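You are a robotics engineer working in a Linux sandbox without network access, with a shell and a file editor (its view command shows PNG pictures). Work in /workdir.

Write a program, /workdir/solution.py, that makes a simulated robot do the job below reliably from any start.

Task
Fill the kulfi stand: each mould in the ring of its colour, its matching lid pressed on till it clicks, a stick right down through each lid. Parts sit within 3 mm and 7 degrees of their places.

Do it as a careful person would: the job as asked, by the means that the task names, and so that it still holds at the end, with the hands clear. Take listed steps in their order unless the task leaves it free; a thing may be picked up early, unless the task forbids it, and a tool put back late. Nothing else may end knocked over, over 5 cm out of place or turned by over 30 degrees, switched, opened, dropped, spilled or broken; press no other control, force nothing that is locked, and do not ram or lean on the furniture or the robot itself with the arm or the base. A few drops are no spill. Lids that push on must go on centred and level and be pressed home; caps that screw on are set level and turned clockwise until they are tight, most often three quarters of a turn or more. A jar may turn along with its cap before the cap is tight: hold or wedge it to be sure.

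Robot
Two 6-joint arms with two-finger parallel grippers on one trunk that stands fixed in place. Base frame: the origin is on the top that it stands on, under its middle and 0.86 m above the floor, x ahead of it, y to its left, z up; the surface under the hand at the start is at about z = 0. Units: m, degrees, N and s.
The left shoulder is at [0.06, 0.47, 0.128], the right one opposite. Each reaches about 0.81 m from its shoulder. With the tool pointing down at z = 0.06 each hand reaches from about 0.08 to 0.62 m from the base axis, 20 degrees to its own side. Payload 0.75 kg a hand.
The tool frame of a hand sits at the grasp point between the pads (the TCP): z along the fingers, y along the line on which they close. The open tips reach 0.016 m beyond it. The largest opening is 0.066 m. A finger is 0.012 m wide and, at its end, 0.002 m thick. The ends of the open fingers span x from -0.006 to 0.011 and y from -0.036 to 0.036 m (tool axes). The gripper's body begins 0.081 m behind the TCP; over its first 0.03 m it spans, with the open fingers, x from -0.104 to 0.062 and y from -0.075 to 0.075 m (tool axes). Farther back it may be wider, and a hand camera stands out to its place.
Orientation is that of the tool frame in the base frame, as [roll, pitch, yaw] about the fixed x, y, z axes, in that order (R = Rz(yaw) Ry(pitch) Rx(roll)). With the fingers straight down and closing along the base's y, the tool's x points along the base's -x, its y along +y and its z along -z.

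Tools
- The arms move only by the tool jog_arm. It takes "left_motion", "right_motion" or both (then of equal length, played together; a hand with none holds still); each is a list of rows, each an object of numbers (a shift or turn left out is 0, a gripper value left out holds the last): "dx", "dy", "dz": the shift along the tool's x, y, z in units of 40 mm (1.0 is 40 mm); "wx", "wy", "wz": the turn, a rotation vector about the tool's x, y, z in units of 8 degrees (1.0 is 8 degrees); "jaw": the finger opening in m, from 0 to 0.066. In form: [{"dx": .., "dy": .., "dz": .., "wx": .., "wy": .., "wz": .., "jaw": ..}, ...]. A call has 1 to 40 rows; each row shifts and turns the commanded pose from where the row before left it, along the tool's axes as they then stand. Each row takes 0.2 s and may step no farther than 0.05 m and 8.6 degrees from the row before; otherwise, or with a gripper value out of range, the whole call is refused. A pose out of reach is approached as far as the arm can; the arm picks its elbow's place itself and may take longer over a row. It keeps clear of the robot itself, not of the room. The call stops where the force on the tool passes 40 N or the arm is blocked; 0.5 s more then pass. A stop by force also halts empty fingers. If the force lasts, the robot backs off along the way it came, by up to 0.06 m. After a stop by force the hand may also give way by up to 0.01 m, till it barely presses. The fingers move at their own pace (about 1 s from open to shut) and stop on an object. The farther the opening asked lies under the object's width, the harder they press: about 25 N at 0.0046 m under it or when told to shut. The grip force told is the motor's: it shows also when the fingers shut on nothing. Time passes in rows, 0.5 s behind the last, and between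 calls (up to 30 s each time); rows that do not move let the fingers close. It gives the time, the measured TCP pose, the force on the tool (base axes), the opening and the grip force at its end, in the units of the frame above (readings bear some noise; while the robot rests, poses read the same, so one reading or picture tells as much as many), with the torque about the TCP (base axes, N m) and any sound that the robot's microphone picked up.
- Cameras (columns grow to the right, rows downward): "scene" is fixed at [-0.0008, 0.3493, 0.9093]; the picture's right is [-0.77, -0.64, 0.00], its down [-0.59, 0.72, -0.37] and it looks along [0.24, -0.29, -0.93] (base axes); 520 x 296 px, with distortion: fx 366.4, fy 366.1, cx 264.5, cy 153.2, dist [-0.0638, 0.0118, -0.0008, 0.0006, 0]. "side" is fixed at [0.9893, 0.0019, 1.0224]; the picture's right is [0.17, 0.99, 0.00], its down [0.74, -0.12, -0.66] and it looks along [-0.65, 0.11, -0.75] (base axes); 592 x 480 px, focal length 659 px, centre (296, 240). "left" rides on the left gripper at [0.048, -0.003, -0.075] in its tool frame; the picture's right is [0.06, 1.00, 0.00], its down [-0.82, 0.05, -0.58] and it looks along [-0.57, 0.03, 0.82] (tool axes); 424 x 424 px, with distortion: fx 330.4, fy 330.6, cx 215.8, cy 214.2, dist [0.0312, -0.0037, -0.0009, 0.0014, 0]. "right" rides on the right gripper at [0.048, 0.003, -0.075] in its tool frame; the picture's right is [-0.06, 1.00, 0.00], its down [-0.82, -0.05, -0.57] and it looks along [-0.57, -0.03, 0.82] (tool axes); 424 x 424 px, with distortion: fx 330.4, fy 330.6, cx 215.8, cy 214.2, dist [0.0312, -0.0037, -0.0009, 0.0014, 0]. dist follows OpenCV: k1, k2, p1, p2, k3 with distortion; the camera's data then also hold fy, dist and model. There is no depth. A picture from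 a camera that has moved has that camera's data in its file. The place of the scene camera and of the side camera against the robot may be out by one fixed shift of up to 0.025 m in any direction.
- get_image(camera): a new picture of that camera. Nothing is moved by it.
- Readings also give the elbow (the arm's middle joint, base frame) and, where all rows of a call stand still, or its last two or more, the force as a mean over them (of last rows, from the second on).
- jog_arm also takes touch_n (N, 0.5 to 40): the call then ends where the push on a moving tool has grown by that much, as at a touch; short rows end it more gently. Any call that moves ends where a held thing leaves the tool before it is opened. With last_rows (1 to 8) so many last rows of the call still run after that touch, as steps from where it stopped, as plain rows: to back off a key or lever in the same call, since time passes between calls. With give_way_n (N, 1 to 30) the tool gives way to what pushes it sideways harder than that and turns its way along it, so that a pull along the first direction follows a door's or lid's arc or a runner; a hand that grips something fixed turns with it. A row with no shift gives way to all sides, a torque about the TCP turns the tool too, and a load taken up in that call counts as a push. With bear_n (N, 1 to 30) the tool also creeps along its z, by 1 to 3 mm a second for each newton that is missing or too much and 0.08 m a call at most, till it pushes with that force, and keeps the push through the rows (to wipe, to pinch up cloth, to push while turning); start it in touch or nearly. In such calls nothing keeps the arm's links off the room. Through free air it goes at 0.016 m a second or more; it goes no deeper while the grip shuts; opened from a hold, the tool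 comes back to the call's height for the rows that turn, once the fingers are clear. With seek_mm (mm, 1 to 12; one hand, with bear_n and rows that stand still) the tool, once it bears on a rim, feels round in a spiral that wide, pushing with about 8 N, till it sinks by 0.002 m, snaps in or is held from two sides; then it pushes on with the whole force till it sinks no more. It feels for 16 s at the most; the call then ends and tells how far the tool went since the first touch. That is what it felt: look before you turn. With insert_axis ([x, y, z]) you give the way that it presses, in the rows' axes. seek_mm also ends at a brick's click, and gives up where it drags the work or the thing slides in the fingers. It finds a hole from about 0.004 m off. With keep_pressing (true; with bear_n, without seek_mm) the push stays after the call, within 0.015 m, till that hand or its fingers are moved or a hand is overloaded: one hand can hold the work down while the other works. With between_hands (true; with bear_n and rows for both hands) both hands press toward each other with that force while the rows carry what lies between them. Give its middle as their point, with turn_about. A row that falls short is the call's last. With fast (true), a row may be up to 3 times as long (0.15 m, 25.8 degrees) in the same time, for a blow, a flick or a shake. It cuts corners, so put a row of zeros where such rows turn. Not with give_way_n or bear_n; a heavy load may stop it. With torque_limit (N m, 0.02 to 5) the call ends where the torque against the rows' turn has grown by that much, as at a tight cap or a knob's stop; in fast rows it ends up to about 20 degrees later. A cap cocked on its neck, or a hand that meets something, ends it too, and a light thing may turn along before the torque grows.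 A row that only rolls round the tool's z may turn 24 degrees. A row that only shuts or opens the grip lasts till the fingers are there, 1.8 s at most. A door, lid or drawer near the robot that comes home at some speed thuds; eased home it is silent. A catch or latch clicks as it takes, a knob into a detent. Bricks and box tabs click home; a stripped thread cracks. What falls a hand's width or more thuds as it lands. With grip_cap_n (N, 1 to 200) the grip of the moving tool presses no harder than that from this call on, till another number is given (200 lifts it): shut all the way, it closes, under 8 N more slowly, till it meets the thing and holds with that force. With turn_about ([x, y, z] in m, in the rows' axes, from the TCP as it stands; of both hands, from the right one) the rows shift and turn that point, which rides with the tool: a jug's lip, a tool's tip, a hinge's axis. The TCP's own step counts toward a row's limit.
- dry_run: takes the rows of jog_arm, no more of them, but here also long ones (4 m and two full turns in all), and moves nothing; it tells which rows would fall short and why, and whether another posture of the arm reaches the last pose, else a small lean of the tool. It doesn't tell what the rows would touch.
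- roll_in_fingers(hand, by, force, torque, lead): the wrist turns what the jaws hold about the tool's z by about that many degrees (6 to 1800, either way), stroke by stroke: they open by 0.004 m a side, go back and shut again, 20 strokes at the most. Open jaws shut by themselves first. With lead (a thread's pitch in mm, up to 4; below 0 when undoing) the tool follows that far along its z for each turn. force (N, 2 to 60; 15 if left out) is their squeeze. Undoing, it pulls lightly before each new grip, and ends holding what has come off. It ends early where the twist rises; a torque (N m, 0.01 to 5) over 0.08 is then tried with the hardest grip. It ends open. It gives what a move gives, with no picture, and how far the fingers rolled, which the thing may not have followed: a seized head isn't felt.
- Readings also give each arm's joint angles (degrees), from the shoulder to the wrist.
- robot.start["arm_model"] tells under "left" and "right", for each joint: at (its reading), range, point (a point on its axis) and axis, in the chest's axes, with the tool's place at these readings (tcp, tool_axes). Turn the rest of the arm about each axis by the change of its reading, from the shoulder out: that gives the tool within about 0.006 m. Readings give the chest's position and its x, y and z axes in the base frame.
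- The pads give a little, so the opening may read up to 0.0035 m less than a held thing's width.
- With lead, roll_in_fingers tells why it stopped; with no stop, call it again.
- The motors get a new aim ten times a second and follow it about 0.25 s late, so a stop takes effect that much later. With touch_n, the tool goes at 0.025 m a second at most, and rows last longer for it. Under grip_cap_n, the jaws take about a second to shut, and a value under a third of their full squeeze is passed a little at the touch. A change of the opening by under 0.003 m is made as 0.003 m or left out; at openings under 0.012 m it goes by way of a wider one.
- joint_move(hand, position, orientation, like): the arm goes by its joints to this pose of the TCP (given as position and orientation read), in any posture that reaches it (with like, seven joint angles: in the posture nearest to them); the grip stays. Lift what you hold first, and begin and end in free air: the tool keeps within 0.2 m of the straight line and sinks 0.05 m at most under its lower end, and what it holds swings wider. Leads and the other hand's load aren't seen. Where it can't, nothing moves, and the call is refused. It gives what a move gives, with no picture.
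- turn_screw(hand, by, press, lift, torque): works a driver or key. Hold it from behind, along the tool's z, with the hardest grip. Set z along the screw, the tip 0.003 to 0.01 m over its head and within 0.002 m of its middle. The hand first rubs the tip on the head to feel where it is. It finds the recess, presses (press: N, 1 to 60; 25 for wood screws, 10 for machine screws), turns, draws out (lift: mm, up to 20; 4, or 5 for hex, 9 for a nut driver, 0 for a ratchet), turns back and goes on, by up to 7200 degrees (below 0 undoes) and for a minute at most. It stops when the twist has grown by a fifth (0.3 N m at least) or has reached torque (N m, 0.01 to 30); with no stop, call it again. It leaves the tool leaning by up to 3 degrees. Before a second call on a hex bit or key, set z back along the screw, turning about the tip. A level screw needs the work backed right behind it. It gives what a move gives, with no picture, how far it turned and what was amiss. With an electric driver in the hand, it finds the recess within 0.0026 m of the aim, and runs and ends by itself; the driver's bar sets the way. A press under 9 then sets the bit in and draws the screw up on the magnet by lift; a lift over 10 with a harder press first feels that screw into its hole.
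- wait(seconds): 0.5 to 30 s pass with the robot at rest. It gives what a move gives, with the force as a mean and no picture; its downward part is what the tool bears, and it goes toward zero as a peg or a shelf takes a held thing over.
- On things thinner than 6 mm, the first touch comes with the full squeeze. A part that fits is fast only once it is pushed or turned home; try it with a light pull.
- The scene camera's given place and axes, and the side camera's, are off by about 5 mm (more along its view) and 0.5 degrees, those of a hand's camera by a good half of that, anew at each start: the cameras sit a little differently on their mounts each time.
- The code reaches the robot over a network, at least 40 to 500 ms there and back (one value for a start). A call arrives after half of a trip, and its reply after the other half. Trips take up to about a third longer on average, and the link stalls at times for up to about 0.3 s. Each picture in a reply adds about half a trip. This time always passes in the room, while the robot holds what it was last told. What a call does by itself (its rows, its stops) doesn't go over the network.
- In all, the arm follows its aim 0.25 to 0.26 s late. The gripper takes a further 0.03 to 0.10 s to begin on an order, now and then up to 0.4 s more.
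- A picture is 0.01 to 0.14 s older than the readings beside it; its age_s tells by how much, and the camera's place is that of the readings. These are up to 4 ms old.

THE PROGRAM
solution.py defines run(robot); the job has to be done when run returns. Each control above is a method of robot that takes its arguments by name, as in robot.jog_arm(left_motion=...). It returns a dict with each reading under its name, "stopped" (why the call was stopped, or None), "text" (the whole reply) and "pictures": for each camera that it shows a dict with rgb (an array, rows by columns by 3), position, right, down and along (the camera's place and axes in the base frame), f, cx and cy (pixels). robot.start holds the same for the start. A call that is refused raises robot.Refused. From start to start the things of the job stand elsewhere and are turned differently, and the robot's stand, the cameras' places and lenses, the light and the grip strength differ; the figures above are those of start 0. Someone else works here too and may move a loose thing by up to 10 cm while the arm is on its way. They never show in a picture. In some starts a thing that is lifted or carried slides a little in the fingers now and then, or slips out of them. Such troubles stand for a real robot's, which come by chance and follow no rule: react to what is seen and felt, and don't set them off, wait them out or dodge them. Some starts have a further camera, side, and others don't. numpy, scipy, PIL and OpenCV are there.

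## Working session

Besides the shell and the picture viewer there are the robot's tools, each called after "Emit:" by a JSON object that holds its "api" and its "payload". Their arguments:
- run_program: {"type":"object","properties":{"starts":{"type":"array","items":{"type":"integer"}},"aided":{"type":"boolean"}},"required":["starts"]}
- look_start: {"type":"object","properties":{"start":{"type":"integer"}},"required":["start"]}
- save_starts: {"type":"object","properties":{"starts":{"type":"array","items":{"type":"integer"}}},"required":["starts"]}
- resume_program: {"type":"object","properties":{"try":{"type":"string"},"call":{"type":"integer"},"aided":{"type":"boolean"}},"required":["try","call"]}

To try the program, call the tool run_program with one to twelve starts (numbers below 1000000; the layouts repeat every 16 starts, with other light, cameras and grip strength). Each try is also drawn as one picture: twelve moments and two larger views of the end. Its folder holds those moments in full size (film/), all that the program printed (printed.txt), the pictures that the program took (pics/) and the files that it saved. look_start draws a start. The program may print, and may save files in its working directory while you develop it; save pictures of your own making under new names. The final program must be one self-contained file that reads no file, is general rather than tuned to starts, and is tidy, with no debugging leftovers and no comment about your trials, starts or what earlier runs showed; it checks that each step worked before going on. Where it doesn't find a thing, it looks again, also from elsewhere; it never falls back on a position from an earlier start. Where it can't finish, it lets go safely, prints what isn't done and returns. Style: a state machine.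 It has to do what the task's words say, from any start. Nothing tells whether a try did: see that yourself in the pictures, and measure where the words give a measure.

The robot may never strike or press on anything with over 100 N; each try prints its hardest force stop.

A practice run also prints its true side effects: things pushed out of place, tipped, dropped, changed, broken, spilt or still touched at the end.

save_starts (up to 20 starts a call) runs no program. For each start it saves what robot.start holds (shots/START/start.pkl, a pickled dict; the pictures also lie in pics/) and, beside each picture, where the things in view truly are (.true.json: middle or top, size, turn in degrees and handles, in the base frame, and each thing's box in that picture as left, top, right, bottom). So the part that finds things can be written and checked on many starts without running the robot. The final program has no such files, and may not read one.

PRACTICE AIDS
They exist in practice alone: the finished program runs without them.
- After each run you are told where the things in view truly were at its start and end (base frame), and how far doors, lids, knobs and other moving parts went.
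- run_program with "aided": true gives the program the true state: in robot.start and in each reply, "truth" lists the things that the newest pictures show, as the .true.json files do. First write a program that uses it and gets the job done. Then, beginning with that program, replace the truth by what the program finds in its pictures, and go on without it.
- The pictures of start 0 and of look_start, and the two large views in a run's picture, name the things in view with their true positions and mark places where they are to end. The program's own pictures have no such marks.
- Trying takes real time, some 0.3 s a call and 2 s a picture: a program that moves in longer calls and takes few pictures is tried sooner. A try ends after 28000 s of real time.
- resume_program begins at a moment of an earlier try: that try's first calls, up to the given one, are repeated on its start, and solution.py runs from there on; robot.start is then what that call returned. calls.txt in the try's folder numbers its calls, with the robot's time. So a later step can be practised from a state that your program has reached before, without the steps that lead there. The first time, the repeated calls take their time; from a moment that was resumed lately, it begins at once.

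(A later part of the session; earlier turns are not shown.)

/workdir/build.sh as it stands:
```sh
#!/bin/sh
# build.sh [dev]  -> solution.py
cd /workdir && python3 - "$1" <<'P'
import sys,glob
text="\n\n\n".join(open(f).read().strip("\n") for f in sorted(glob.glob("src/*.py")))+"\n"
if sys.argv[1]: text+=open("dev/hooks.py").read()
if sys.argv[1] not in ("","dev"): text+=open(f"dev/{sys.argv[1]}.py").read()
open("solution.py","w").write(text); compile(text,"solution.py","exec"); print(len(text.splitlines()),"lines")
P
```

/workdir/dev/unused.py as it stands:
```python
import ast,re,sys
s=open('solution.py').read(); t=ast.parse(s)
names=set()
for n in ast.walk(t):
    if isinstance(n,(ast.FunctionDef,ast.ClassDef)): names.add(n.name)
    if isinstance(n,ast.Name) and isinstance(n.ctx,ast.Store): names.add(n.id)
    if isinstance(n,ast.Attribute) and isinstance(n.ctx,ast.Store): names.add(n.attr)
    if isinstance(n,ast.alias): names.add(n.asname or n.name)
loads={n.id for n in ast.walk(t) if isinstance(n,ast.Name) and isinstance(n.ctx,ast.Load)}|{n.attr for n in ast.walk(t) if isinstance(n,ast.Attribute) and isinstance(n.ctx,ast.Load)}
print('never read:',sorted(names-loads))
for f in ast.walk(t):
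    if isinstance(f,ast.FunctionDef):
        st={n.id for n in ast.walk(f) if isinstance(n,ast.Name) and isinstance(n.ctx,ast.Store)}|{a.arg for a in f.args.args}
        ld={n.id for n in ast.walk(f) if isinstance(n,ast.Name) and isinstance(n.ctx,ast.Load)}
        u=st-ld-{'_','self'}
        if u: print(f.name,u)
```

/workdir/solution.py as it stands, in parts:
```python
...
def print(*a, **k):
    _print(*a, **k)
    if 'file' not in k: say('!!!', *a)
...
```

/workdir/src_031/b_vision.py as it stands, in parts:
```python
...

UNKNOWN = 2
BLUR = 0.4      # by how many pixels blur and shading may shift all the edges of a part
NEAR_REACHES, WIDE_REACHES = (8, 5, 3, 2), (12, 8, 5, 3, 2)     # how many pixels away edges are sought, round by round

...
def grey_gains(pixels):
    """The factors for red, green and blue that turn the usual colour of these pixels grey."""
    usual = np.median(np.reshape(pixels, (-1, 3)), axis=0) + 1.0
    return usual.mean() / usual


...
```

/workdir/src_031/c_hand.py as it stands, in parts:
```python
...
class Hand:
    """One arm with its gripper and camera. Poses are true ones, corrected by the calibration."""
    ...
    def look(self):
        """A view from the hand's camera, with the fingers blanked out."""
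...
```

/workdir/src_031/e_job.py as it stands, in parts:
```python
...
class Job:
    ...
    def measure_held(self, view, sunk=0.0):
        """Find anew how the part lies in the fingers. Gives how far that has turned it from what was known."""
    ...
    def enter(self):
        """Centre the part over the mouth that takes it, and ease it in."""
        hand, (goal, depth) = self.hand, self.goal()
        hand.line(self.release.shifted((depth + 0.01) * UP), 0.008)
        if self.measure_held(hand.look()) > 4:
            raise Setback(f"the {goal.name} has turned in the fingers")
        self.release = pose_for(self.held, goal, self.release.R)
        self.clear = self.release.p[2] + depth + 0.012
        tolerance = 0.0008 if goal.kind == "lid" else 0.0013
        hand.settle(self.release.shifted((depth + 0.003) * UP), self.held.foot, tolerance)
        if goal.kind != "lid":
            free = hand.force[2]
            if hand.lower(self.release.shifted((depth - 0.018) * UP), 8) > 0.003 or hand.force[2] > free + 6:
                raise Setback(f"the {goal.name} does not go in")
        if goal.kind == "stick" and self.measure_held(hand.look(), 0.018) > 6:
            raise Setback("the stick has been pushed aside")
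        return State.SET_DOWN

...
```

```bash
cd /workdir && python3 - <<'P'
def sub(f, a, b):
    s=open(f).read(); assert s.count(a)==1, (f, s.count(a), a); open(f,'w').write(s.replace(a,b))
B,E='src/b_vision.py','src/e_job.py'
sub(B,'''    """The factors for red, green and blue that turn the usual colour of these pixels grey."""
    usual = np.median(np.reshape(pixels, (-1, 3)), axis=0) + 1.0
    return usual.mean() / usual
''','''    """The factors for red, green and blue that turn the usual colour of these pixels into the standard grey."""
    return GREY / np.maximum(np.median(np.reshape(pixels, (-1, 3)), axis=0), 1.0)
''')
sub(B,"UNKNOWN = 2\n","UNKNOWN = 2\nGREY = 78.0     # the level, out of 255, to which pictures of the board are scaled\n")
sub(E,"self.measure_held(hand.look(), 0.018) > 6:","self.measure_held(hand.look(), 0.018) > 13:")
P
./build.sh casts
```

```text
1750 lines
```

Emit:
{"api": "run_program", "payload": {"starts": [3048,3015], "aided": true}}

```text
start 3048: the program ran to its end; ended at 780 s after 431 calls; force stops 0; side effects: none; picture: runs/032_start3048/film.png
truly, at the start (base frame, m): red kulfi mould middle [0.191, 0.151, 0.046], turned 57.0 degrees; kulfi stick middle [0.236, -0.024, 0.062], turned -90.0 degrees; yellow kulfi mould middle [0.115, 0.339, 0.019], turned -22.0 degrees; kulfi stick middle [0.296, -0.024, 0.062], turned -90.0 degrees; green kulfi mould middle [0.203, 0.079, 0.046], turned 76.0 degrees; kulfi stick middle [0.356, -0.024, 0.062], turned -90.0 degrees; blue kulfi mould middle [0.13, 0.248, 0.018], turned -93.0 degrees; kulfi stick middle [0.416, -0.025, 0.062], turned -90.0 degrees; red mould lid middle [0.352, 0.39, 0.02], turned 92.0 degrees; yellow mould lid middle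 [0.464, 0.075, 0.02], turned -42.0 degrees; green mould lid middle [0.265, 0.415, 0.02], turned -90.0 degrees; blue mould lid middle [0.445, 0.368, 0.02], turned 101.0 degrees; spice box lid middle [0.3, -0.53, 0.072], turned -90.0 degrees; round spice box middle [0.3, -0.53, 0.028], turned -90.0 degrees; kulfi stand middle [0.32, 0.2, 0.032], turned -90.0 degrees; rolling pin middle [0.35, 0.535, 0.019], turned -90.0 degrees
truly, at the end (base frame, m): red kulfi mould middle [0.32, 0.302, 0.055], turned 89.0 degrees; kulfi stick middle [0.32, 0.097, 0.08], turned -74.0 degrees; yellow kulfi mould middle [0.32, 0.235, 0.055], turned -169.0 degrees; kulfi stick middle [0.32, 0.165, 0.08], turned -71.0 degrees; green kulfi mould middle [0.32, 0.165, 0.055], turned 95.0 degrees; kulfi stick middle [0.321, 0.235, 0.08], turned -68.0 degrees; blue kulfi mould middle [0.32, 0.097, 0.055], turned 105.0 degrees; kulfi stick middle [0.32, 0.301, 0.08], turned -125.0 degrees; red mould lid middle [0.32, 0.302, 0.095], turned 65.0 degrees; yellow mould lid middle [0.32, 0.235, 0.095], turned 69.0 degrees; green mould lid middle [0.32, 0.165, 0.095], turned -147.0 degrees; blue mould lid middle [0.32, 0.097, 0.095], turned 21.0 degrees; spice box lid middle [0.3, -0.53, 0.072], turned -90.0 degrees; rolling pin middle [0.35, 0.535, 0.019], turned -90.0 degrees; round spice box middle [0.3, -0.53, 0.028], turned -90.0 degrees; peanut meal bowl middle [0.2, -0.34, 0.019], turned -90.0 degrees
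truly, parts that move: lime press lever turns from 0 (shut) to 100 (open) degrees: 100 at the start, 100 to 100 on the way, 100 at the end; coffee mill crank turns from 0 (shut) to 360 (open) degrees: 0 at the start, 0 to 0 on the way, 0 at the end; coconut scraper crank turns from 0 (shut) to 360 (open) degrees: 0 at the start, 0 to 0 on the way, 0 at the end
INJECT (0.65, 0.65, 0.65) 1
grip: the blue lid is no longer there
The stand is filled.

start 3015: the program ran to its end; ended at 872 s after 430 calls; force stops 0; side effects: none; picture: runs/032_start3015/film.png
truly, at the start (base frame, m): red kulfi mould middle [0.12, 0.07, 0.018], turned 85.0 degrees; kulfi stick middle [0.236, -0.074, 0.062], turned -90.0 degrees; yellow kulfi mould middle [0.12, 0.344, 0.018], turned 83.0 degrees; kulfi stick middle [0.296, -0.074, 0.062], turned -90.0 degrees; green kulfi mould middle [0.188, -0.046, 0.046], turned 9.0 degrees; kulfi stick middle [0.356, -0.074, 0.062], turned -90.0 degrees; blue kulfi mould middle [0.208, 0.219, 0.046], turned -147.0 degrees; kulfi stick middle [0.416, -0.075, 0.062], turned -90.0 degrees; red mould lid middle [0.355, 0.365, 0.02], turned -90.0 degrees; yellow mould lid middle [0.45, 0.038, 0.02], turned -159.0 degrees; green mould lid middle [0.265, 0.365, 0.02], turned -90.0 degrees; blue mould lid middle [0.438, 0.268, 0.02], turned -173.0 degrees; coconut scraper crank middle [0.46, -0.227, 0.11], turned to 0.0 degrees (shut 0.0, open 360.0); lime press lever middle [0.655, 0.33, 0.307], turned to 100.0 degrees (shut 0.0, open 100.0); coffee mill crank middle [0.58, -0.01, 0.114], turned to 0.0 degrees (shut 0.0, open 360.0); rolling pin middle [0.35, 0.485, 0.019], turned -90.0 degrees
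truly, at the end (base frame, m): red kulfi mould middle [0.32, 0.252, 0.055], turned -123.0 degrees; kulfi stick middle [0.32, 0.047, 0.08], turned -79.0 degrees; yellow kulfi mould middle [0.321, 0.184, 0.055], turned -96.0 degrees; kulfi stick middle [0.32, 0.117, 0.08], turned -83.0 degrees; green kulfi mould middle [0.32, 0.117, 0.055], turned 4.0 degrees; kulfi stick middle [0.32, 0.184, 0.08], turned 69.0 degrees; blue kulfi mould middle [0.32, 0.047, 0.055], turned -146.0 degrees; kulfi stick middle [0.32, 0.252, 0.08], turned -120.0 degrees; red mould lid middle [0.32, 0.252, 0.095], turned -112.0 degrees; yellow mould lid middle [0.321, 0.184, 0.095], turned -64.0 degrees; green mould lid middle [0.32, 0.117, 0.095], turned -127.0 degrees; blue mould lid middle [0.32, 0.047, 0.095], turned -14.0 degrees; spice box lid middle [0.3, -0.58, 0.072], turned -90.0 degrees; rolling pin middle [0.35, 0.485, 0.019], turned -90.0 degrees; round spice box middle [0.3, -0.58, 0.028], turned -90.0 degrees; peanut meal bowl middle [0.2, -0.39, 0.019], turned -90.0 degrees
truly, parts that move: coconut scraper crank turns from 0 (shut) to 360 (open) degrees: 0 at the start, 0 to 0 on the way, 0 at the end; lime press lever turns from 0 (shut) to 100 (open) degrees: 100 at the start, 100 to 100 on the way, 100 at the end; coffee mill crank turns from 0 (shut) to 360 (open) degrees: 0 at the start, 0 to 0 on the way, 0 at the end
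INJECT (0.85, 1.2, 0.85) 0
The stand is filled.
```

```bash
cd /workdir && ./build.sh && rm -rf src_033 && cp -r src src_033 && cp solution.py /tmp/final_033.py && md5sum solution.py && python3 dev/unused.py; awk 'length>120' solution.py | wc -l; grep -c -E "INJECT|truth|pickle|open\(" solution.py; python3 -c "print([n%16 for n in (50007,51210,52411,53613,54800,55009,56114,57203,58308,59413,60518,61624)])"
```

```text
1641 lines
5f53c0ff629115787009b913ff3760f9  solution.py
never read: ['_', '__init__', '__matmul__']
0
0
[7, 10, 11, 13, 0, 1, 2, 3, 4, 5, 6, 8]
```

Emit:
{"api": "run_program", "payload": {"starts": [50007,51210,52411,53613,54800,55009,56114,57203,58308,59413,60518,61624]}}

```text
start 50007: the program ran to its end; ended at 814 s after 435 calls; force stops 0; side effects: none; picture: runs/033_start50007/film.png
truly, at the start (base frame, m): red kulfi mould middle [0.12, 0.07, 0.018], turned 85.0 degrees; kulfi stick middle [0.236, -0.074, 0.062], turned -90.0 degrees; yellow kulfi mould middle [0.12, 0.344, 0.018], turned 83.0 degrees; kulfi stick middle [0.296, -0.074, 0.062], turned -90.0 degrees; green kulfi mould middle [0.188, -0.046, 0.046], turned 9.0 degrees; kulfi stick middle [0.356, -0.074, 0.062], turned -90.0 degrees; blue kulfi mould middle [0.208, 0.219, 0.046], turned -147.0 degrees; kulfi stick middle [0.416, -0.075, 0.062], turned -90.0 degrees; red mould lid middle [0.355, 0.365, 0.02], turned -90.0 degrees; yellow mould lid middle [0.45, 0.038, 0.02], turned -159.0 degrees; green mould lid middle [0.265, 0.365, 0.02], turned -90.0 degrees; blue mould lid middle [0.438, 0.268, 0.02], turned -172.0 degrees; grey parts board middle [0.325, 0.15, 0.024], turned -90.0 degrees; kulfi stand middle [0.32, 0.15, 0.032],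 turned -90.0 degrees; coconut scraper crank middle [0.46, -0.227, 0.11], turned to 0.0 degrees (shut 0.0, open 360.0); coffee mill crank middle [0.58, -0.01, 0.114], turned to 0.0 degrees (shut 0.0, open 360.0)
truly, at the end (base frame, m): red kulfi mould middle [0.32, 0.252, 0.055], turned -128.0 degrees; kulfi stick middle [0.321, 0.048, 0.08], turned -79.0 degrees; yellow kulfi mould middle [0.32, 0.184, 0.055], turned -75.0 degrees; kulfi stick middle [0.319, 0.116, 0.08], turned -89.0 degrees; green kulfi mould middle [0.319, 0.116, 0.055], turned 6.0 degrees; kulfi stick middle [0.32, 0.184, 0.08], turned 65.0 degrees; blue kulfi mould middle [0.321, 0.048, 0.055], turned -145.0 degrees; kulfi stick middle [0.32, 0.252, 0.08], turned -125.0 degrees; red mould lid middle [0.32, 0.252, 0.095], turned -112.0 degrees; yellow mould lid middle [0.32, 0.184, 0.095], turned -49.0 degrees; green mould lid middle [0.319, 0.116, 0.095], turned -129.0 degrees; blue mould lid middle [0.321, 0.048, 0.095], turned -143.0 degrees; spice box lid middle [0.3, -0.58, 0.072], turned -90.0 degrees; rolling pin middle [0.35, 0.485, 0.019], turned -90.0 degrees; round spice box middle [0.3, -0.58, 0.028], turned -90.0 degrees; peanut meal bowl middle [0.2, -0.39, 0.019], turned -90.0 degrees
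truly, parts that move: coconut scraper crank turns from 0 (shut) to 360 (open) degrees: 0 at the start, 0 to 0 on the way, 0 at the end; coffee mill crank turns from 0 (shut) to 360 (open) degrees: 0 at the start, 0 to 0 on the way, 0 at the end; lime press lever turns from 0 (shut) to 100 (open) degrees: 100 at the start, 100 to 100 on the way, 100 at the end
grip: something is in the way of the stick
The stand is filled.

start 51210: the program ran to its end; ended at 628 s after 358 calls; force stops 0; side effects: none; picture: runs/033_start51210/film.png
truly, at the start (base frame, m): red kulfi mould middle [0.184, 0.225, 0.046], turned 84.0 degrees; kulfi stick middle [0.236, 0.076, 0.062], turned -90.0 degrees; yellow kulfi mould middle [0.193, 0.44, 0.046], turned -180.0 degrees; kulfi stick middle [0.296, 0.076, 0.062], turned -90.0 degrees; green kulfi mould middle [0.223, 0.13, 0.046], turned -90.0 degrees; kulfi stick middle [0.356, 0.076, 0.062], turned -90.0 degrees; blue kulfi mould middle [0.187, 0.323, 0.046], turned -67.0 degrees; kulfi stick middle [0.416, 0.075, 0.062], turned -90.0 degrees; red mould lid middle [0.355, 0.515, 0.02], turned -90.0 degrees; yellow mould lid middle [0.441, 0.147, 0.02], turned 65.0 degrees; green mould lid middle [0.265, 0.515, 0.02], turned -90.0 degrees; blue mould lid middle [0.437, 0.469, 0.02], turned 36.0 degrees; spice box lid middle [0.3, -0.43, 0.072], turned -90.0 degrees; kulfi stand middle [0.32, 0.3, 0.032], turned -90.0 degrees; round spice box middle [0.3, -0.43, 0.028], turned -90.0 degrees; grey parts board middle [0.325, 0.3, 0.024], turned -90.0 degrees
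truly, at the end (base frame, m): red kulfi mould middle [0.321, 0.402, 0.055], turned 132.0 degrees; kulfi stick middle [0.32, 0.198, 0.08], turned -60.0 degrees; yellow kulfi mould middle [0.321, 0.333, 0.055], turned -82.0 degrees; kulfi stick middle [0.321, 0.265, 0.08], turned -76.0 degrees; green kulfi mould middle [0.321, 0.265, 0.055], turned -82.0 degrees; kulfi stick middle [0.321, 0.333, 0.08], turned -74.0 degrees; blue kulfi mould middle [0.32, 0.198, 0.055], turned -74.0 degrees; kulfi stick middle [0.321, 0.402, 0.08], turned -13.0 degrees; red mould lid middle [0.321, 0.402, 0.095], turned -124.0 degrees; yellow mould lid middle [0.321, 0.333, 0.095], turned 94.0 degrees; green mould lid middle [0.321, 0.265, 0.095], turned -155.0 degrees; blue mould lid middle [0.32, 0.198, 0.095], turned 179.0 degrees; spice box lid middle [0.3, -0.43, 0.072], turned -90.0 degrees; round spice box middle [0.3, -0.43, 0.028], turned -90.0 degrees; kulfi stand middle [0.32, 0.3, 0.032], turned -90.0 degrees; rolling pin middle [0.35, 0.635, 0.019], turned -90.0 degrees
truly, parts that move: lime press lever turns from 0 (shut) to 100 (open) degrees: 100 at the start, 100 to 100 on the way, 100 at the end; coffee mill crank turns from 0 (shut) to 360 (open) degrees: 0 at the start, 0 to 0 on the way, 0 at the end; coconut scraper crank turns from 0 (shut) to 360 (open) degrees: 0 at the start, 0 to 0 on the way, 0 at the end
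The stand is filled.

start 52411: the program ran to its end; ended at 617 s after 335 calls; force stops 0; side effects: none; picture: runs/033_start52411/film.png
truly, at the start (base frame, m): red kulfi mould middle [0.216, 0.135, 0.046], turned -19.0 degrees; kulfi stick middle [0.236, -0.024, 0.062], turned -90.0 degrees; yellow kulfi mould middle [0.181, 0.324, 0.046], turned 107.0 degrees; kulfi stick middle [0.296, -0.024, 0.062], turned -90.0 degrees; green kulfi mould middle [0.235, 0.065, 0.046], turned 150.0 degrees; kulfi stick middle [0.356, -0.024, 0.062], turned -90.0 degrees; blue kulfi mould middle [0.241, 0.219, 0.046], turned 2.0 degrees; kulfi stick middle [0.416, -0.025, 0.062], turned -90.0 degrees; red mould lid middle [0.358, 0.45, 0.02], turned 174.0 degrees; yellow mould lid middle [0.479, 0.041, 0.019], turned -31.0 degrees; green mould lid middle [0.265, 0.415, 0.02], turned -90.0 degrees; blue mould lid middle [0.487, 0.381, 0.017], turned -88.0 degrees; coconut scraper crank middle [0.46, -0.177, 0.11], turned to 0.0 degrees (shut 0.0, open 360.0); coffee mill crank middle [0.58, 0.04, 0.114], turned to 0.0 degrees (shut 0.0, open 360.0); kulfi stand middle [0.32, 0.2, 0.032], turned -90.0 degrees; grey parts board middle [0.325, 0.2, 0.024], turned -90.0 degrees
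truly, at the end (base frame, m): red kulfi mould middle [0.32, 0.302, 0.055], turned 19.0 degrees; kulfi stick middle [0.32, 0.099, 0.08], turned -76.0 degrees; yellow kulfi mould middle [0.321, 0.234, 0.055], turned 97.0 degrees; kulfi stick middle [0.32, 0.166, 0.08], turned -75.0 degrees; green kulfi mould middle [0.321, 0.166, 0.055], turned 134.0 degrees; kulfi stick middle [0.321, 0.234, 0.08], turned -62.0 degrees; blue kulfi mould middle [0.32, 0.098, 0.055], turned -30.0 degrees; kulfi stick middle [0.32, 0.302, 0.08], turned -114.0 degrees; red mould lid middle [0.32, 0.302, 0.095], turned 141.0 degrees; yellow mould lid middle [0.321, 0.234, 0.095], turned 121.0 degrees; green mould lid middle [0.321, 0.166, 0.095], turned -114.0 degrees; blue mould lid middle [0.32, 0.098, 0.095], turned -38.0 degrees; spice box lid middle [0.3, -0.53, 0.072], turned -90.0 degrees; round spice box middle [0.3, -0.53, 0.028], turned -90.0 degrees; rolling pin middle [0.35, 0.535, 0.019], turned -90.0 degrees; peanut meal bowl middle [0.2, -0.34, 0.019], turned -90.0 degrees
truly, parts that move: coconut scraper crank turns from 0 (shut) to 360 (open) degrees: 0 at the start, 0 to 0 on the way, 0 at the end; coffee mill crank turns from 0 (shut) to 360 (open) degrees: 0 at the start, 0 to 0 on the way, 0 at the end; lime press lever turns from 0 (shut) to 100 (open) degrees: 100 at the start, 100 to 100 on the way, 100 at the end
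The stand is filled.

start 53613: the program ran to its end; ended at 702 s after 379 calls; force stops 0; side effects: none; picture: runs/033_start53613/film.png
truly, at the start (base frame, m): red kulfi mould middle [0.22, 0.155, 0.046], turned -90.0 degrees; kulfi stick middle [0.236, -0.024, 0.062], turned -90.0 degrees; yellow kulfi mould middle [0.183, 0.385, 0.046], turned 65.0 degrees; kulfi stick middle [0.296, -0.024, 0.062], turned -90.0 degrees; green kulfi mould middle [0.245, 0.026, 0.046], turned 2.0 degrees; kulfi stick middle [0.356, -0.024, 0.062], turned -90.0 degrees; blue kulfi mould middle [0.137, 0.272, 0.018], turned -94.0 degrees; kulfi stick middle [0.416, -0.024, 0.062], turned -90.0 degrees; red mould lid middle [0.36, 0.447, 0.02], turned -176.0 degrees; yellow mould lid middle [0.492, 0.13, 0.016], turned -116.0 degrees; green mould lid middle [0.265, 0.415, 0.02], turned -90.0 degrees; blue mould lid middle [0.453, 0.283, 0.02], turned -176.0 degrees; spice box lid middle [0.3, -0.53, 0.072], turned -90.0 degrees; round spice box middle [0.3, -0.53, 0.028], turned -90.0 degrees; rolling pin middle [0.35, 0.535, 0.019], turned -90.0 degrees; kulfi stand middle [0.32, 0.2, 0.032], turned -90.0 degrees
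truly, at the end (base frame, m): red kulfi mould middle [0.32, 0.302, 0.055], turned -55.0 degrees; kulfi stick middle [0.32, 0.097, 0.08], turned -84.0 degrees; yellow kulfi mould middle [0.32, 0.234, 0.055], turned 41.0 degrees; kulfi stick middle [0.32, 0.166, 0.08], turned -70.0 degrees; green kulfi mould middle [0.32, 0.166, 0.055], turned 29.0 degrees; kulfi stick middle [0.32, 0.234, 0.08], turned -65.0 degrees; blue kulfi mould middle [0.32, 0.097, 0.055], turned 90.0 degrees; kulfi stick middle [0.321, 0.302, 0.08], turned -130.0 degrees; red mould lid middle [0.32, 0.302, 0.095], turned 165.0 degrees; yellow mould lid middle [0.32, 0.234, 0.095], turned 20.0 degrees; green mould lid middle [0.32, 0.166, 0.095], turned -121.0 degrees; blue mould lid middle [0.32, 0.097, 0.095], turned -16.0 degrees; spice box lid middle [0.3, -0.53, 0.072], turned -90.0 degrees; rolling pin middle [0.35, 0.535, 0.019], turned -90.0 degrees; round spice box middle [0.3, -0.53, 0.028], turned -90.0 degrees; peanut meal bowl middle [0.2, -0.34, 0.019], turned -90.0 degrees
truly, parts that move: lime press lever turns from 0 (shut) to 100 (open) degrees: 100 at the start, 100 to 100 on the way, 100 at the end; coffee mill crank turns from 0 (shut) to 360 (open) degrees: 0 at the start, 0 to 0 on the way, 0 at the end; coconut scraper crank turns from 0 (shut) to 360 (open) degrees: 0 at the start, 0 to 0 on the way, 0 at the end
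set_down: the yellow lid does not go down
The stand is filled.

start 54800: the program ran to its end; ended at 745 s after 486 calls; force stops 0; side effects: none; picture: runs/033_start54800/film.png
truly, at the start (base frame, m): red kulfi mould middle [0.213, 0.127, 0.046], turned -23.0 degrees; kulfi stick middle [0.236, -0.025, 0.062], turned -90.0 degrees; yellow kulfi mould middle [0.133, 0.318, 0.018], turned -113.0 degrees; kulfi stick middle [0.296, -0.024, 0.062], turned -90.0 degrees; green kulfi mould middle [0.22, 0.065, 0.046], turned -90.0 degrees; kulfi stick middle [0.356, -0.024, 0.062], turned -90.0 degrees; blue kulfi mould middle [0.184, 0.227, 0.046], turned 148.0 degrees; kulfi stick middle [0.416, -0.024, 0.062], turned -90.0 degrees; red mould lid middle [0.38, 0.39, 0.02], turned 38.0 degrees; yellow mould lid middle [0.481, 0.098, 0.018], turned -116.0 degrees; green mould lid middle [0.265, 0.415, 0.02], turned -90.0 degrees; blue mould lid middle [0.396, 0.267, 0.02], turned -85.0 degrees; coconut scraper crank middle [0.46, -0.177, 0.11], turned to 0.0 degrees (shut 0.0, open 360.0); coffee mill crank middle [0.58, 0.04, 0.114], turned to 0.0 degrees (shut 0.0, open 360.0); grey parts board middle [0.325, 0.2, 0.024], turned -90.0 degrees; coconut half middle [0.24, -0.24, 0.025], turned -90.0 degrees
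truly, at the end (base frame, m): red kulfi mould middle [0.321, 0.302, 0.055], turned 12.0 degrees; kulfi stick middle [0.32, 0.098, 0.08], turned -85.0 degrees; yellow kulfi mould middle [0.32, 0.234, 0.055], turned -11.0 degrees; kulfi stick middle [0.319, 0.165, 0.08], turned -71.0 degrees; green kulfi mould middle [0.32, 0.165, 0.055], turned -63.0 degrees; kulfi stick middle [0.32, 0.234, 0.08], turned -55.0 degrees; blue kulfi mould middle [0.32, 0.098, 0.055], turned 149.0 degrees; kulfi stick middle [0.321, 0.302, 0.08], turned 39.0 degrees; red mould lid middle [0.321, 0.302, 0.095], turned 84.0 degrees; yellow mould lid middle [0.32, 0.234, 0.095], turned 4.0 degrees; green mould lid middle [0.32, 0.165, 0.095], turned -119.0 degrees; blue mould lid middle [0.32, 0.098, 0.095], turned 27.0 degrees; spice box lid middle [0.3, -0.53, 0.072], turned -90.0 degrees; round spice box middle [0.3, -0.53, 0.028], turned -90.0 degrees; rolling pin middle [0.35, 0.535, 0.019], turned -90.0 degrees; peanut meal bowl middle [0.2, -0.34, 0.019], turned -90.0 degrees
truly, parts that move: coconut scraper crank turns from 0 (shut) to 360 (open) degrees: 0 at the start, 0 to 0 on the way, 0 at the end; coffee mill crank turns from 0 (shut) to 360 (open) degrees: 0 at the start, 0 to 0 on the way, 0 at the end; lime press lever turns from 0 (shut) to 100 (open) degrees: 100 at the start, 100 to 100 on the way, 100 at the end
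grip: the red lid is no longer there
The stand is filled.

start 55009: the program ran to its end; ended at 695 s after 360 calls; force stops 0; side effects: none; picture: runs/033_start55009/film.png
truly, at the start (base frame, m): red kulfi mould middle [0.184, 0.134, 0.046], turned -109.0 degrees; kulfi stick middle [0.236, -0.025, 0.062], turned -90.0 degrees; yellow kulfi mould middle [0.22, 0.335, 0.046], turned -90.0 degrees; kulfi stick middle [0.296, -0.024, 0.062], turned -90.0 degrees; green kulfi mould middle [0.22, 0.065, 0.046], turned -90.0 degrees; kulfi stick middle [0.356, -0.024, 0.062], turned -90.0 degrees; blue kulfi mould middle [0.22, 0.245, 0.046], turned -90.0 degrees; kulfi stick middle [0.416, -0.024, 0.062], turned -90.0 degrees; red mould lid middle [0.368, 0.439, 0.02], turned -80.0 degrees; yellow mould lid middle [0.422, 0.049, 0.02], turned 76.0 degrees; green mould lid middle [0.265, 0.415, 0.02], turned -90.0 degrees; blue mould lid middle [0.482, 0.277, 0.018], turned 76.0 degrees; coconut scraper crank middle [0.46, -0.177, 0.11], turned to 0.0 degrees (shut 0.0, open 360.0); grey parts board middle [0.325, 0.2, 0.024], turned -90.0 degrees; lime press lever middle [0.655, 0.38, 0.307], turned to 100.0 degrees (shut 0.0, open 100.0); coconut half middle [0.24, -0.24, 0.025], turned -90.0 degrees
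truly, at the end (base frame, m): red kulfi mould middle [0.32, 0.301, 0.055], turned -64.0 degrees; kulfi stick middle [0.32, 0.097, 0.08], turned -68.0 degrees; yellow kulfi mould middle [0.32, 0.234, 0.055], turned -107.0 degrees; kulfi stick middle [0.319, 0.165, 0.08], turned -90.0 degrees; green kulfi mould middle [0.319, 0.166, 0.055], turned -88.0 degrees; kulfi stick middle [0.32, 0.234, 0.08], turned -57.0 degrees; blue kulfi mould middle [0.32, 0.097, 0.055], turned -85.0 degrees; kulfi stick middle [0.32, 0.301, 0.08], turned -118.0 degrees; red mould lid middle [0.32, 0.301, 0.095], turned -97.0 degrees; yellow mould lid middle [0.32, 0.234, 0.095], turned 99.0 degrees; green mould lid middle [0.319, 0.166, 0.095], turned -140.0 degrees; blue mould lid middle [0.32, 0.097, 0.095], turned -72.0 degrees; spice box lid middle [0.3, -0.53, 0.072], turned -90.0 degrees; rolling pin middle [0.35, 0.535, 0.019], turned -90.0 degrees; round spice box middle [0.3, -0.53, 0.028], turned -90.0 degrees; peanut meal bowl middle [0.2, -0.34, 0.019], turned -90.0 degrees
truly, parts that move: coconut scraper crank turns from 0 (shut) to 360 (open) degrees: 0 at the start, 0 to 0 on the way, 0 at the end; lime press lever turns from 0 (shut) to 100 (open) degrees: 100 at the start, 100 to 100 on the way, 100 at the end; coffee mill crank turns from 0 (shut) to 360 (open) degrees: 0 at the start, 0 to 0 on the way, 0 at the end
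set_down: the red lid does not go down
set_down: the red lid does not go down
set_down: the yellow lid does not go down
The stand is filled.

start 56114: the program ran to its end; ended at 621 s after 378 calls; force stops 0; side effects: none; picture: runs/033_start56114/film.png
truly, at the start (base frame, m): red kulfi mould middle [0.22, 0.155, 0.046], turned -90.0 degrees; kulfi stick middle [0.236, -0.024, 0.062], turned -90.0 degrees; yellow kulfi mould middle [0.18, 0.388, 0.046], turned 50.0 degrees; kulfi stick middle [0.296, -0.024, 0.062], turned -90.0 degrees; green kulfi mould middle [0.138, 0.058, 0.018], turned -66.0 degrees; kulfi stick middle [0.356, -0.024, 0.062], turned -90.0 degrees; blue kulfi mould middle [0.179, 0.234, 0.046], turned 127.0 degrees; kulfi stick middle [0.416, -0.024, 0.062], turned -90.0 degrees; red mould lid middle [0.355, 0.415, 0.02], turned -90.0 degrees; yellow mould lid middle [0.467, 0.111, 0.02], turned 76.0 degrees; green mould lid middle [0.265, 0.415, 0.02], turned -90.0 degrees; blue mould lid middle [0.461, 0.334, 0.02], turned -113.0 degrees; spice box lid middle [0.3, -0.53, 0.072], turned -90.0 degrees; peanut meal bowl middle [0.2, -0.34, 0.019], turned -90.0 degrees; coconut scraper crank middle [0.46, -0.177, 0.11], turned to 0.0 degrees (shut 0.0, open 360.0); coconut half middle [0.24, -0.24, 0.025], turned -90.0 degrees
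truly, at the end (base frame, m): red kulfi mould middle [0.321, 0.301, 0.055], turned -60.0 degrees; kulfi stick middle [0.32, 0.097, 0.08], turned -75.0 degrees; yellow kulfi mould middle [0.32, 0.234, 0.055], turned 144.0 degrees; kulfi stick middle [0.32, 0.167, 0.08], turned -62.0 degrees; green kulfi mould middle [0.32, 0.167, 0.055], turned 155.0 degrees; kulfi stick middle [0.32, 0.234, 0.08], turned -67.0 degrees; blue kulfi mould middle [0.32, 0.097, 0.055], turned 132.0 degrees; kulfi stick middle [0.32, 0.301, 0.08], turned -129.0 degrees; red mould lid middle [0.321, 0.301, 0.095], turned -116.0 degrees; yellow mould lid middle [0.32, 0.234, 0.095], turned 156.0 degrees; green mould lid middle [0.32, 0.167, 0.095], turned -118.0 degrees; blue mould lid middle [0.319, 0.097, 0.095], turned 77.0 degrees; spice box lid middle [0.3, -0.53, 0.072], turned -90.0 degrees; rolling pin middle [0.35, 0.535, 0.019], turned -90.0 degrees; peanut meal bowl middle [0.2, -0.34, 0.019], turned -90.0 degrees; coconut half middle [0.24, -0.24, 0.025], turned -90.0 degrees
truly, parts that move: coconut scraper crank turns from 0 (shut) to 360 (open) degrees: 0 at the start, 0 to 0 on the way, 0 at the end; lime press lever turns from 0 (shut) to 100 (open) degrees: 100 at the start, 100 to 100 on the way, 100 at the end; coffee mill crank turns from 0 (shut) to 360 (open) degrees: 0 at the start, 0 to 0 on the way, 0 at the end
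The stand is filled.

start 57203: the program ran to its end; ended at 2177 s after 1041 calls; force stops 0; side effects: none; picture: runs/033_start57203/film.png
truly, at the start (base frame, m): red kulfi mould middle [0.209, 0.131, 0.046], turned -54.0 degrees; kulfi stick middle [0.236, -0.024, 0.062], turned -90.0 degrees; yellow kulfi mould middle [0.126, 0.294, 0.019], turned 60.0 degrees; kulfi stick middle [0.296, -0.024, 0.062], turned -90.0 degrees; green kulfi mould middle [0.177, 0.008, 0.046], turned 102.0 degrees; kulfi stick middle [0.356, -0.024, 0.062], turned -90.0 degrees; blue kulfi mould middle [0.138, 0.222, 0.019], turned 91.0 degrees; kulfi stick middle [0.416, -0.025, 0.062], turned -90.0 degrees; red mould lid middle [0.375, 0.424, 0.02], turned 70.0 degrees; yellow mould lid middle [0.438, 0.041, 0.02], turned -117.0 degrees; green mould lid middle [0.265, 0.415, 0.02], turned -90.0 degrees; blue mould lid middle [0.461, 0.327, 0.02], turned 70.0 degrees; spice box lid middle [0.3, -0.53, 0.072], turned -90.0 degrees; round spice box middle [0.3, -0.53, 0.028], turned -90.0 degrees; peanut meal bowl middle [0.2, -0.34, 0.019], turned -90.0 degrees; kulfi stand middle [0.32, 0.2, 0.032], turned -90.0 degrees
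truly, at the end (base frame, m): red kulfi mould middle [0.321, 0.302, 0.055], turned -20.0 degrees; kulfi stick middle [0.321, 0.167, 0.08], turned -59.0 degrees; yellow kulfi mould middle [0.32, 0.235, 0.055], turned -150.0 degrees; kulfi stick middle [0.243, 0.207, 0.013], turned -145.0 degrees; green kulfi mould middle [0.321, 0.167, 0.055], turned 136.0 degrees; kulfi stick middle [0.263, 0.059, 0.013], turned 13.0 degrees; blue kulfi mould middle [0.319, 0.098, 0.055], turned -164.0 degrees; kulfi stick middle [0.321, 0.302, 0.08], turned -118.0 degrees; red mould lid middle [0.321, 0.302, 0.095], turned 44.0 degrees; yellow mould lid middle [0.32, 0.235, 0.095], turned -108.0 degrees; green mould lid middle [0.321, 0.167, 0.095], turned -119.0 degrees; blue mould lid middle [0.319, 0.098, 0.095], turned -176.0 degrees; spice box lid middle [0.3, -0.53, 0.072], turned -90.0 degrees; rolling pin middle [0.35, 0.535, 0.019], turned -90.0 degrees; round spice box middle [0.3, -0.53, 0.028], turned -90.0 degrees; peanut meal bowl middle [0.2, -0.34, 0.019], turned -90.0 degrees
truly, parts that move: lime press lever turns from 0 (shut) to 100 (open) degrees: 100 at the start, 100 to 100 on the way, 100 at the end; coffee mill crank turns from 0 (shut) to 360 (open) degrees: 0 at the start, 0 to 0 on the way, 0 at the end; coconut scraper crank turns from 0 (shut) to 360 (open) degrees: 0 at the start, 0 to 0 on the way, 0 at the end
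set_down: the stick does not go down
set_down: the stick does not go down
set_down: the stick does not go down
set_down: the stick does not go down
set_down: the stick does not go down
set_down: the stick does not go down
set_down: the stick does not go down
set_down: the stick does not go down
grip: something is in the way of the stick
grip: something is in the way of the stick
approach: the stick cannot be reached
approach: the stick cannot be reached
grip: something is in the way of the stick
grip: something is in the way of the stick
approach: the stick cannot be reached
approach: the stick cannot be reached
grip: something is in the way of the stick
grip: something is in the way of the stick
approach: the stick cannot be reached
approach: the stick cannot be reached
grip: something is in the way of the stick
grip: something is in the way of the stick
approach: the stick cannot be reached
grip: something is in the way of the stick
Not done: the stick at the blue ring, the stick at the yellow ring

start 58308: the program ran to its end; ended at 613 s after 361 calls; force stops 0; side effects: none; picture: runs/033_start58308/film.png
truly, at the start (base frame, m): red kulfi mould middle [0.176, 0.132, 0.046], turned 47.0 degrees; kulfi stick middle [0.236, -0.024, 0.062], turned -90.0 degrees; yellow kulfi mould middle [0.236, 0.31, 0.046], turned -9.0 degrees; kulfi stick middle [0.296, -0.024, 0.062], turned -90.0 degrees; green kulfi mould middle [0.233, 0.038, 0.046], turned -87.0 degrees; kulfi stick middle [0.356, -0.024, 0.062], turned -90.0 degrees; blue kulfi mould middle [0.198, 0.221, 0.046], turned 170.0 degrees; kulfi stick middle [0.416, -0.025, 0.062], turned -90.0 degrees; red mould lid middle [0.355, 0.415, 0.02], turned -90.0 degrees; yellow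 mould lid middle [0.452, 0.082, 0.02], turned 77.0 degrees; green mould lid middle [0.265, 0.415, 0.02], turned -90.0 degrees; blue mould lid middle [0.442, 0.286, 0.02], turned 105.0 degrees; spice box lid middle [0.3, -0.53, 0.072], turned -90.0 degrees; round spice box middle [0.3, -0.53, 0.028], turned -90.0 degrees; kulfi stand middle [0.32, 0.2, 0.032], turned -90.0 degrees; peanut meal bowl middle [0.2, -0.34, 0.019], turned -90.0 degrees
truly, at the end (base frame, m): red kulfi mould middle [0.32, 0.302, 0.055], turned 86.0 degrees; kulfi stick middle [0.321, 0.098, 0.08], turned -74.0 degrees; yellow kulfi mould middle [0.321, 0.234, 0.055], turned -24.0 degrees; kulfi stick middle [0.32, 0.166, 0.08], turned -70.0 degrees; green kulfi mould middle [0.32, 0.167, 0.055], turned -87.0 degrees; kulfi stick middle [0.321, 0.234, 0.08], turned -63.0 degrees; blue kulfi mould middle [0.321, 0.098, 0.055], turned 170.0 degrees; kulfi stick middle [0.321, 0.301, 0.08], turned -117.0 degrees; red mould lid middle [0.32, 0.302, 0.095], turned -116.0 degrees; yellow mould lid middle [0.321, 0.234, 0.095], turned -149.0 degrees; green mould lid middle [0.32, 0.167, 0.095], turned -134.0 degrees; blue mould lid middle [0.321, 0.098, 0.095], turned -153.0 degrees; spice box lid middle [0.3, -0.53, 0.072], turned -90.0 degrees; round spice box middle [0.3, -0.53, 0.028], turned -90.0 degrees; rolling pin middle [0.35, 0.535, 0.019], turned -90.0 degrees; peanut meal bowl middle [0.2, -0.34, 0.019], turned -90.0 degrees
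truly, parts that move: lime press lever turns from 0 (shut) to 100 (open) degrees: 100 at the start, 100 to 100 on the way, 100 at the end; coffee mill crank turns from 0 (shut) to 360 (open) degrees: 0 at the start, 0 to 0 on the way, 0 at the end; coconut scraper crank turns from 0 (shut) to 360 (open) degrees: 0 at the start, 0 to 0 on the way, 0 at the end
The stand is filled.

start 59413: the program ran to its end; ended at 556 s after 326 calls; force stops 0; side effects: none; picture: runs/033_start59413/film.png
truly, at the start (base frame, m): red kulfi mould middle [0.192, 0.152, 0.046], turned -113.0 degrees; kulfi stick middle [0.236, -0.024, 0.062], turned -90.0 degrees; yellow kulfi mould middle [0.186, 0.325, 0.046], turned 116.0 degrees; kulfi stick middle [0.296, -0.024, 0.062], turned -90.0 degrees; green kulfi mould middle [0.223, 0.044, 0.046], turned 21.0 degrees; kulfi stick middle [0.356, -0.024, 0.062], turned -90.0 degrees; blue kulfi mould middle [0.195, 0.229, 0.046], turned 163.0 degrees; kulfi stick middle [0.416, -0.025, 0.062], turned -90.0 degrees; red mould lid middle [0.355, 0.415, 0.02], turned -90.0 degrees; yellow mould lid middle [0.464, 0.114, 0.02], turned -132.0 degrees; green mould lid middle [0.265, 0.415, 0.02], turned -90.0 degrees; blue mould lid middle [0.491, 0.288, 0.016], turned -3.0 degrees; coconut scraper crank middle [0.46, -0.177, 0.11], turned to 0.0 degrees (shut 0.0, open 360.0); grey parts board middle [0.325, 0.2, 0.024], turned -90.0 degrees; kulfi stand middle [0.32, 0.2, 0.032], turned -90.0 degrees; coconut half middle [0.24, -0.24, 0.025], turned -90.0 degrees
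truly, at the end (base frame, m): red kulfi mould middle [0.32, 0.301, 0.055], turned -74.0 degrees; kulfi stick middle [0.321, 0.099, 0.08], turned -75.0 degrees; yellow kulfi mould middle [0.32, 0.234, 0.055], turned 101.0 degrees; kulfi stick middle [0.319, 0.165, 0.08], turned -77.0 degrees; green kulfi mould middle [0.319, 0.165, 0.055], turned 25.0 degrees; kulfi stick middle [0.319, 0.234, 0.08], turned -56.0 degrees; blue kulfi mould middle [0.321, 0.099, 0.055], turned 160.0 degrees; kulfi stick middle [0.319, 0.301, 0.08], turned -114.0 degrees; red mould lid middle [0.32, 0.301, 0.095], turned -117.0 degrees; yellow mould lid middle [0.32, 0.234, 0.095], turned -42.0 degrees; green mould lid middle [0.319, 0.165, 0.095], turned -112.0 degrees; blue mould lid middle [0.321, 0.099, 0.095], turned -155.0 degrees; spice box lid middle [0.3, -0.53, 0.072], turned -90.0 degrees; round spice box middle [0.3, -0.53, 0.028], turned -90.0 degrees; rolling pin middle [0.35, 0.535, 0.019], turned -90.0 degrees; peanut meal bowl middle [0.2, -0.34, 0.019], turned -90.0 degrees
truly, parts that move: coconut scraper crank turns from 0 (shut) to 360 (open) degrees: 0 at the start, 0 to 0 on the way, 0 at the end; coffee mill crank turns from 0 (shut) to 360 (open) degrees: 0 at the start, 0 to 0 on the way, 0 at the end
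The stand is filled.

start 60518: the program ran to its end; ended at 637 s after 351 calls; force stops 0; side effects: none; picture: runs/033_start60518/film.png
truly, at the start (base frame, m): red kulfi mould middle [0.22, 0.155, 0.046], turned -90.0 degrees; kulfi stick middle [0.236, -0.024, 0.062], turned -90.0 degrees; yellow kulfi mould middle [0.138, 0.287, 0.018], turned -89.0 degrees; kulfi stick middle [0.296, -0.024, 0.062], turned -90.0 degrees; green kulfi mould middle [0.226, 0.043, 0.046], turned 21.0 degrees; kulfi stick middle [0.356, -0.024, 0.062], turned -90.0 degrees; blue kulfi mould middle [0.236, 0.243, 0.046], turned -90.0 degrees; kulfi stick middle [0.416, -0.024, 0.062], turned -90.0 degrees; red mould lid middle [0.355, 0.415, 0.02], turned -90.0 degrees; yellow mould lid middle [0.487, 0.085, 0.017], turned -102.0 degrees; green mould lid middle [0.265, 0.415, 0.02], turned -90.0 degrees; blue mould lid middle [0.422, 0.299, 0.02], turned 101.0 degrees; spice box lid middle [0.3, -0.53, 0.072], turned -90.0 degrees; round spice box middle [0.3, -0.53, 0.028], turned -90.0 degrees; kulfi stand middle [0.32, 0.2, 0.032], turned -90.0 degrees; peanut meal bowl middle [0.2, -0.34, 0.019], turned -90.0 degrees
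truly, at the end (base frame, m): red kulfi mould middle [0.32, 0.301, 0.055], turned -58.0 degrees; kulfi stick middle [0.319, 0.098, 0.08], turned -82.0 degrees; yellow kulfi mould middle [0.32, 0.233, 0.055], turned 90.0 degrees; kulfi stick middle [0.321, 0.166, 0.08], turned -61.0 degrees; green kulfi mould middle [0.32, 0.166, 0.055], turned 44.0 degrees; kulfi stick middle [0.32, 0.233, 0.08], turned -61.0 degrees; blue kulfi mould middle [0.319, 0.098, 0.055], turned -103.0 degrees; kulfi stick middle [0.32, 0.301, 0.08], turned -116.0 degrees; red mould lid middle [0.32, 0.301, 0.095], turned -99.0 degrees; yellow mould lid middle [0.32, 0.233, 0.095], turned 19.0 degrees; green mould lid middle [0.32, 0.166, 0.095], turned -114.0 degrees; blue mould lid middle [0.319, 0.098, 0.095], turned 133.0 degrees; spice box lid middle [0.3, -0.53, 0.072], turned -90.0 degrees; rolling pin middle [0.35, 0.535, 0.019], turned -90.0 degrees; round spice box middle [0.3, -0.53, 0.028], turned -90.0 degrees; peanut meal bowl middle [0.2, -0.34, 0.019], turned -90.0 degrees
truly, parts that move: lime press lever turns from 0 (shut) to 100 (open) degrees: 100 at the start, 100 to 100 on the way, 100 at the end; coffee mill crank turns from 0 (shut) to 360 (open) degrees: 0 at the start, 0 to 0 on the way, 0 at the end; coconut scraper crank turns from 0 (shut) to 360 (open) degrees: 0 at the start, 0 to 0 on the way, 0 at the end
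The stand is filled.

start 61624: the program ran to its end; ended at 691 s after 402 calls; force stops 0; side effects: none; picture: runs/033_start61624/film.png
truly, at the start (base frame, m): red kulfi mould middle [0.191, 0.151, 0.046], turned 57.0 degrees; kulfi stick middle [0.236, -0.024, 0.062], turned -90.0 degrees; yellow kulfi mould middle [0.115, 0.339, 0.019], turned -22.0 degrees; kulfi stick middle [0.296, -0.024, 0.062], turned -90.0 degrees; green kulfi mould middle [0.203, 0.079, 0.046], turned 76.0 degrees; kulfi stick middle [0.356, -0.024, 0.062], turned -90.0 degrees; blue kulfi mould middle [0.13, 0.248, 0.018], turned -93.0 degrees; kulfi stick middle [0.416, -0.025, 0.062], turned -90.0 degrees; red mould lid middle [0.352, 0.39, 0.02], turned 92.0 degrees; yellow mould lid middle [0.464, 0.075, 0.02], turned -42.0 degrees; green mould lid middle [0.265, 0.415, 0.02], turned -90.0 degrees; blue mould lid middle [0.445, 0.368, 0.02], turned 101.0 degrees; spice box lid middle [0.3, -0.53, 0.072], turned -90.0 degrees; round spice box middle [0.3, -0.53, 0.028], turned -90.0 degrees; rolling pin middle [0.35, 0.535, 0.019], turned -90.0 degrees; peanut meal bowl middle [0.2, -0.34, 0.019], turned -90.0 degrees
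truly, at the end (base frame, m): red kulfi mould middle [0.32, 0.301, 0.055], turned 96.0 degrees; kulfi stick middle [0.32, 0.097, 0.08], turned -75.0 degrees; yellow kulfi mould middle [0.32, 0.233, 0.055], turned 176.0 degrees; kulfi stick middle [0.32, 0.165, 0.08], turned -66.0 degrees; green kulfi mould middle [0.32, 0.165, 0.055], turned 95.0 degrees; kulfi stick middle [0.32, 0.233, 0.08], turned -59.0 degrees; blue kulfi mould middle [0.32, 0.097, 0.055], turned 105.0 degrees; kulfi stick middle [0.32, 0.301, 0.08], turned -128.0 degrees; red mould lid middle [0.32, 0.301, 0.095], turned 58.0 degrees; yellow mould lid middle [0.32, 0.233, 0.095], turned 99.0 degrees; green mould lid middle [0.32, 0.165, 0.095], turned -113.0 degrees; blue mould lid middle [0.32, 0.097, 0.095], turned -105.0 degrees; spice box lid middle [0.3, -0.53, 0.072], turned -90.0 degrees; rolling pin middle [0.35, 0.535, 0.019], turned -90.0 degrees; round spice box middle [0.3, -0.53, 0.028], turned -90.0 degrees; peanut meal bowl middle [0.2, -0.34, 0.019], turned -90.0 degrees
truly, parts that move: lime press lever turns from 0 (shut) to 100 (open) degrees: 100 at the start, 100 to 100 on the way, 100 at the end; coffee mill crank turns from 0 (shut) to 360 (open) degrees: 0 at the start, 0 to 0 on the way, 0 at the end; coconut scraper crank turns from 0 (shut) to 360 (open) degrees: 0 at the start, 0 to 0 on the way, 0 at the end
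The stand is filled.
```

```bash
cd /workdir
./build.sh dev
```

```text
1734 lines
```

Emit:
{"api": "run_program", "payload": {"starts": [57203], "aided": true}}

```text
start 57203: the program ran to its end; ended at 745 s after 406 calls; force stops 0; side effects: none; picture: runs/034_start57203/film.png
truly, at the start (base frame, m): red kulfi mould middle [0.209, 0.131, 0.046], turned -54.0 degrees; kulfi stick middle [0.236, -0.024, 0.062], turned -90.0 degrees; yellow kulfi mould middle [0.126, 0.294, 0.019], turned 60.0 degrees; kulfi stick middle [0.296, -0.024, 0.062], turned -90.0 degrees; green kulfi mould middle [0.177, 0.008, 0.046], turned 102.0 degrees; kulfi stick middle [0.356, -0.024, 0.062], turned -90.0 degrees; blue kulfi mould middle [0.138, 0.222, 0.019], turned 91.0 degrees; kulfi stick middle [0.416, -0.025, 0.062], turned -90.0 degrees; red mould lid middle [0.375, 0.424, 0.02], turned 70.0 degrees; yellow mould lid middle [0.438, 0.041, 0.02], turned -117.0 degrees; green mould lid middle [0.265, 0.415, 0.02], turned -90.0 degrees; blue mould lid middle [0.461, 0.327, 0.02], turned 70.0 degrees; spice box lid middle [0.3, -0.53, 0.072], turned -90.0 degrees; round spice box middle [0.3, -0.53, 0.028], turned -90.0 degrees; peanut meal bowl middle [0.2, -0.34, 0.019], turned -90.0 degrees; kulfi stand middle [0.32, 0.2, 0.032], turned -90.0 degrees
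truly, at the end (base frame, m): red kulfi mould middle [0.321, 0.301, 0.055], turned -11.0 degrees; kulfi stick middle [0.321, 0.097, 0.08], turned -70.0 degrees; yellow kulfi mould middle [0.32, 0.234, 0.055], turned -152.0 degrees; kulfi stick middle [0.321, 0.166, 0.08], turned -80.0 degrees; green kulfi mould middle [0.321, 0.167, 0.055], turned 134.0 degrees; kulfi stick middle [0.32, 0.235, 0.08], turned -69.0 degrees; blue kulfi mould middle [0.321, 0.097, 0.055], turned -82.0 degrees; kulfi stick middle [0.32, 0.301, 0.08], turned -126.0 degrees; red mould lid middle [0.321, 0.301, 0.095], turned 47.0 degrees; yellow mould lid middle [0.32, 0.234, 0.095], turned -100.0 degrees; green mould lid middle [0.321, 0.167, 0.095], turned -151.0 degrees; blue mould lid middle [0.321, 0.097, 0.095], turned -141.0 degrees; spice box lid middle [0.3, -0.53, 0.072], turned -90.0 degrees; rolling pin middle [0.35, 0.535, 0.019], turned -90.0 degrees; round spice box middle [0.3, -0.53, 0.028], turned -90.0 degrees; peanut meal bowl middle [0.2, -0.34, 0.019], turned -90.0 degrees
truly, parts that move: lime press lever turns from 0 (shut) to 100 (open) degrees: 100 at the start, 100 to 100 on the way, 100 at the end; coffee mill crank turns from 0 (shut) to 360 (open) degrees: 0 at the start, 0 to 0 on the way, 0 at the end; coconut scraper crank turns from 0 (shut) to 360 (open) degrees: 0 at the start, 0 to 0 on the way, 0 at the end
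The stand is filled.
```

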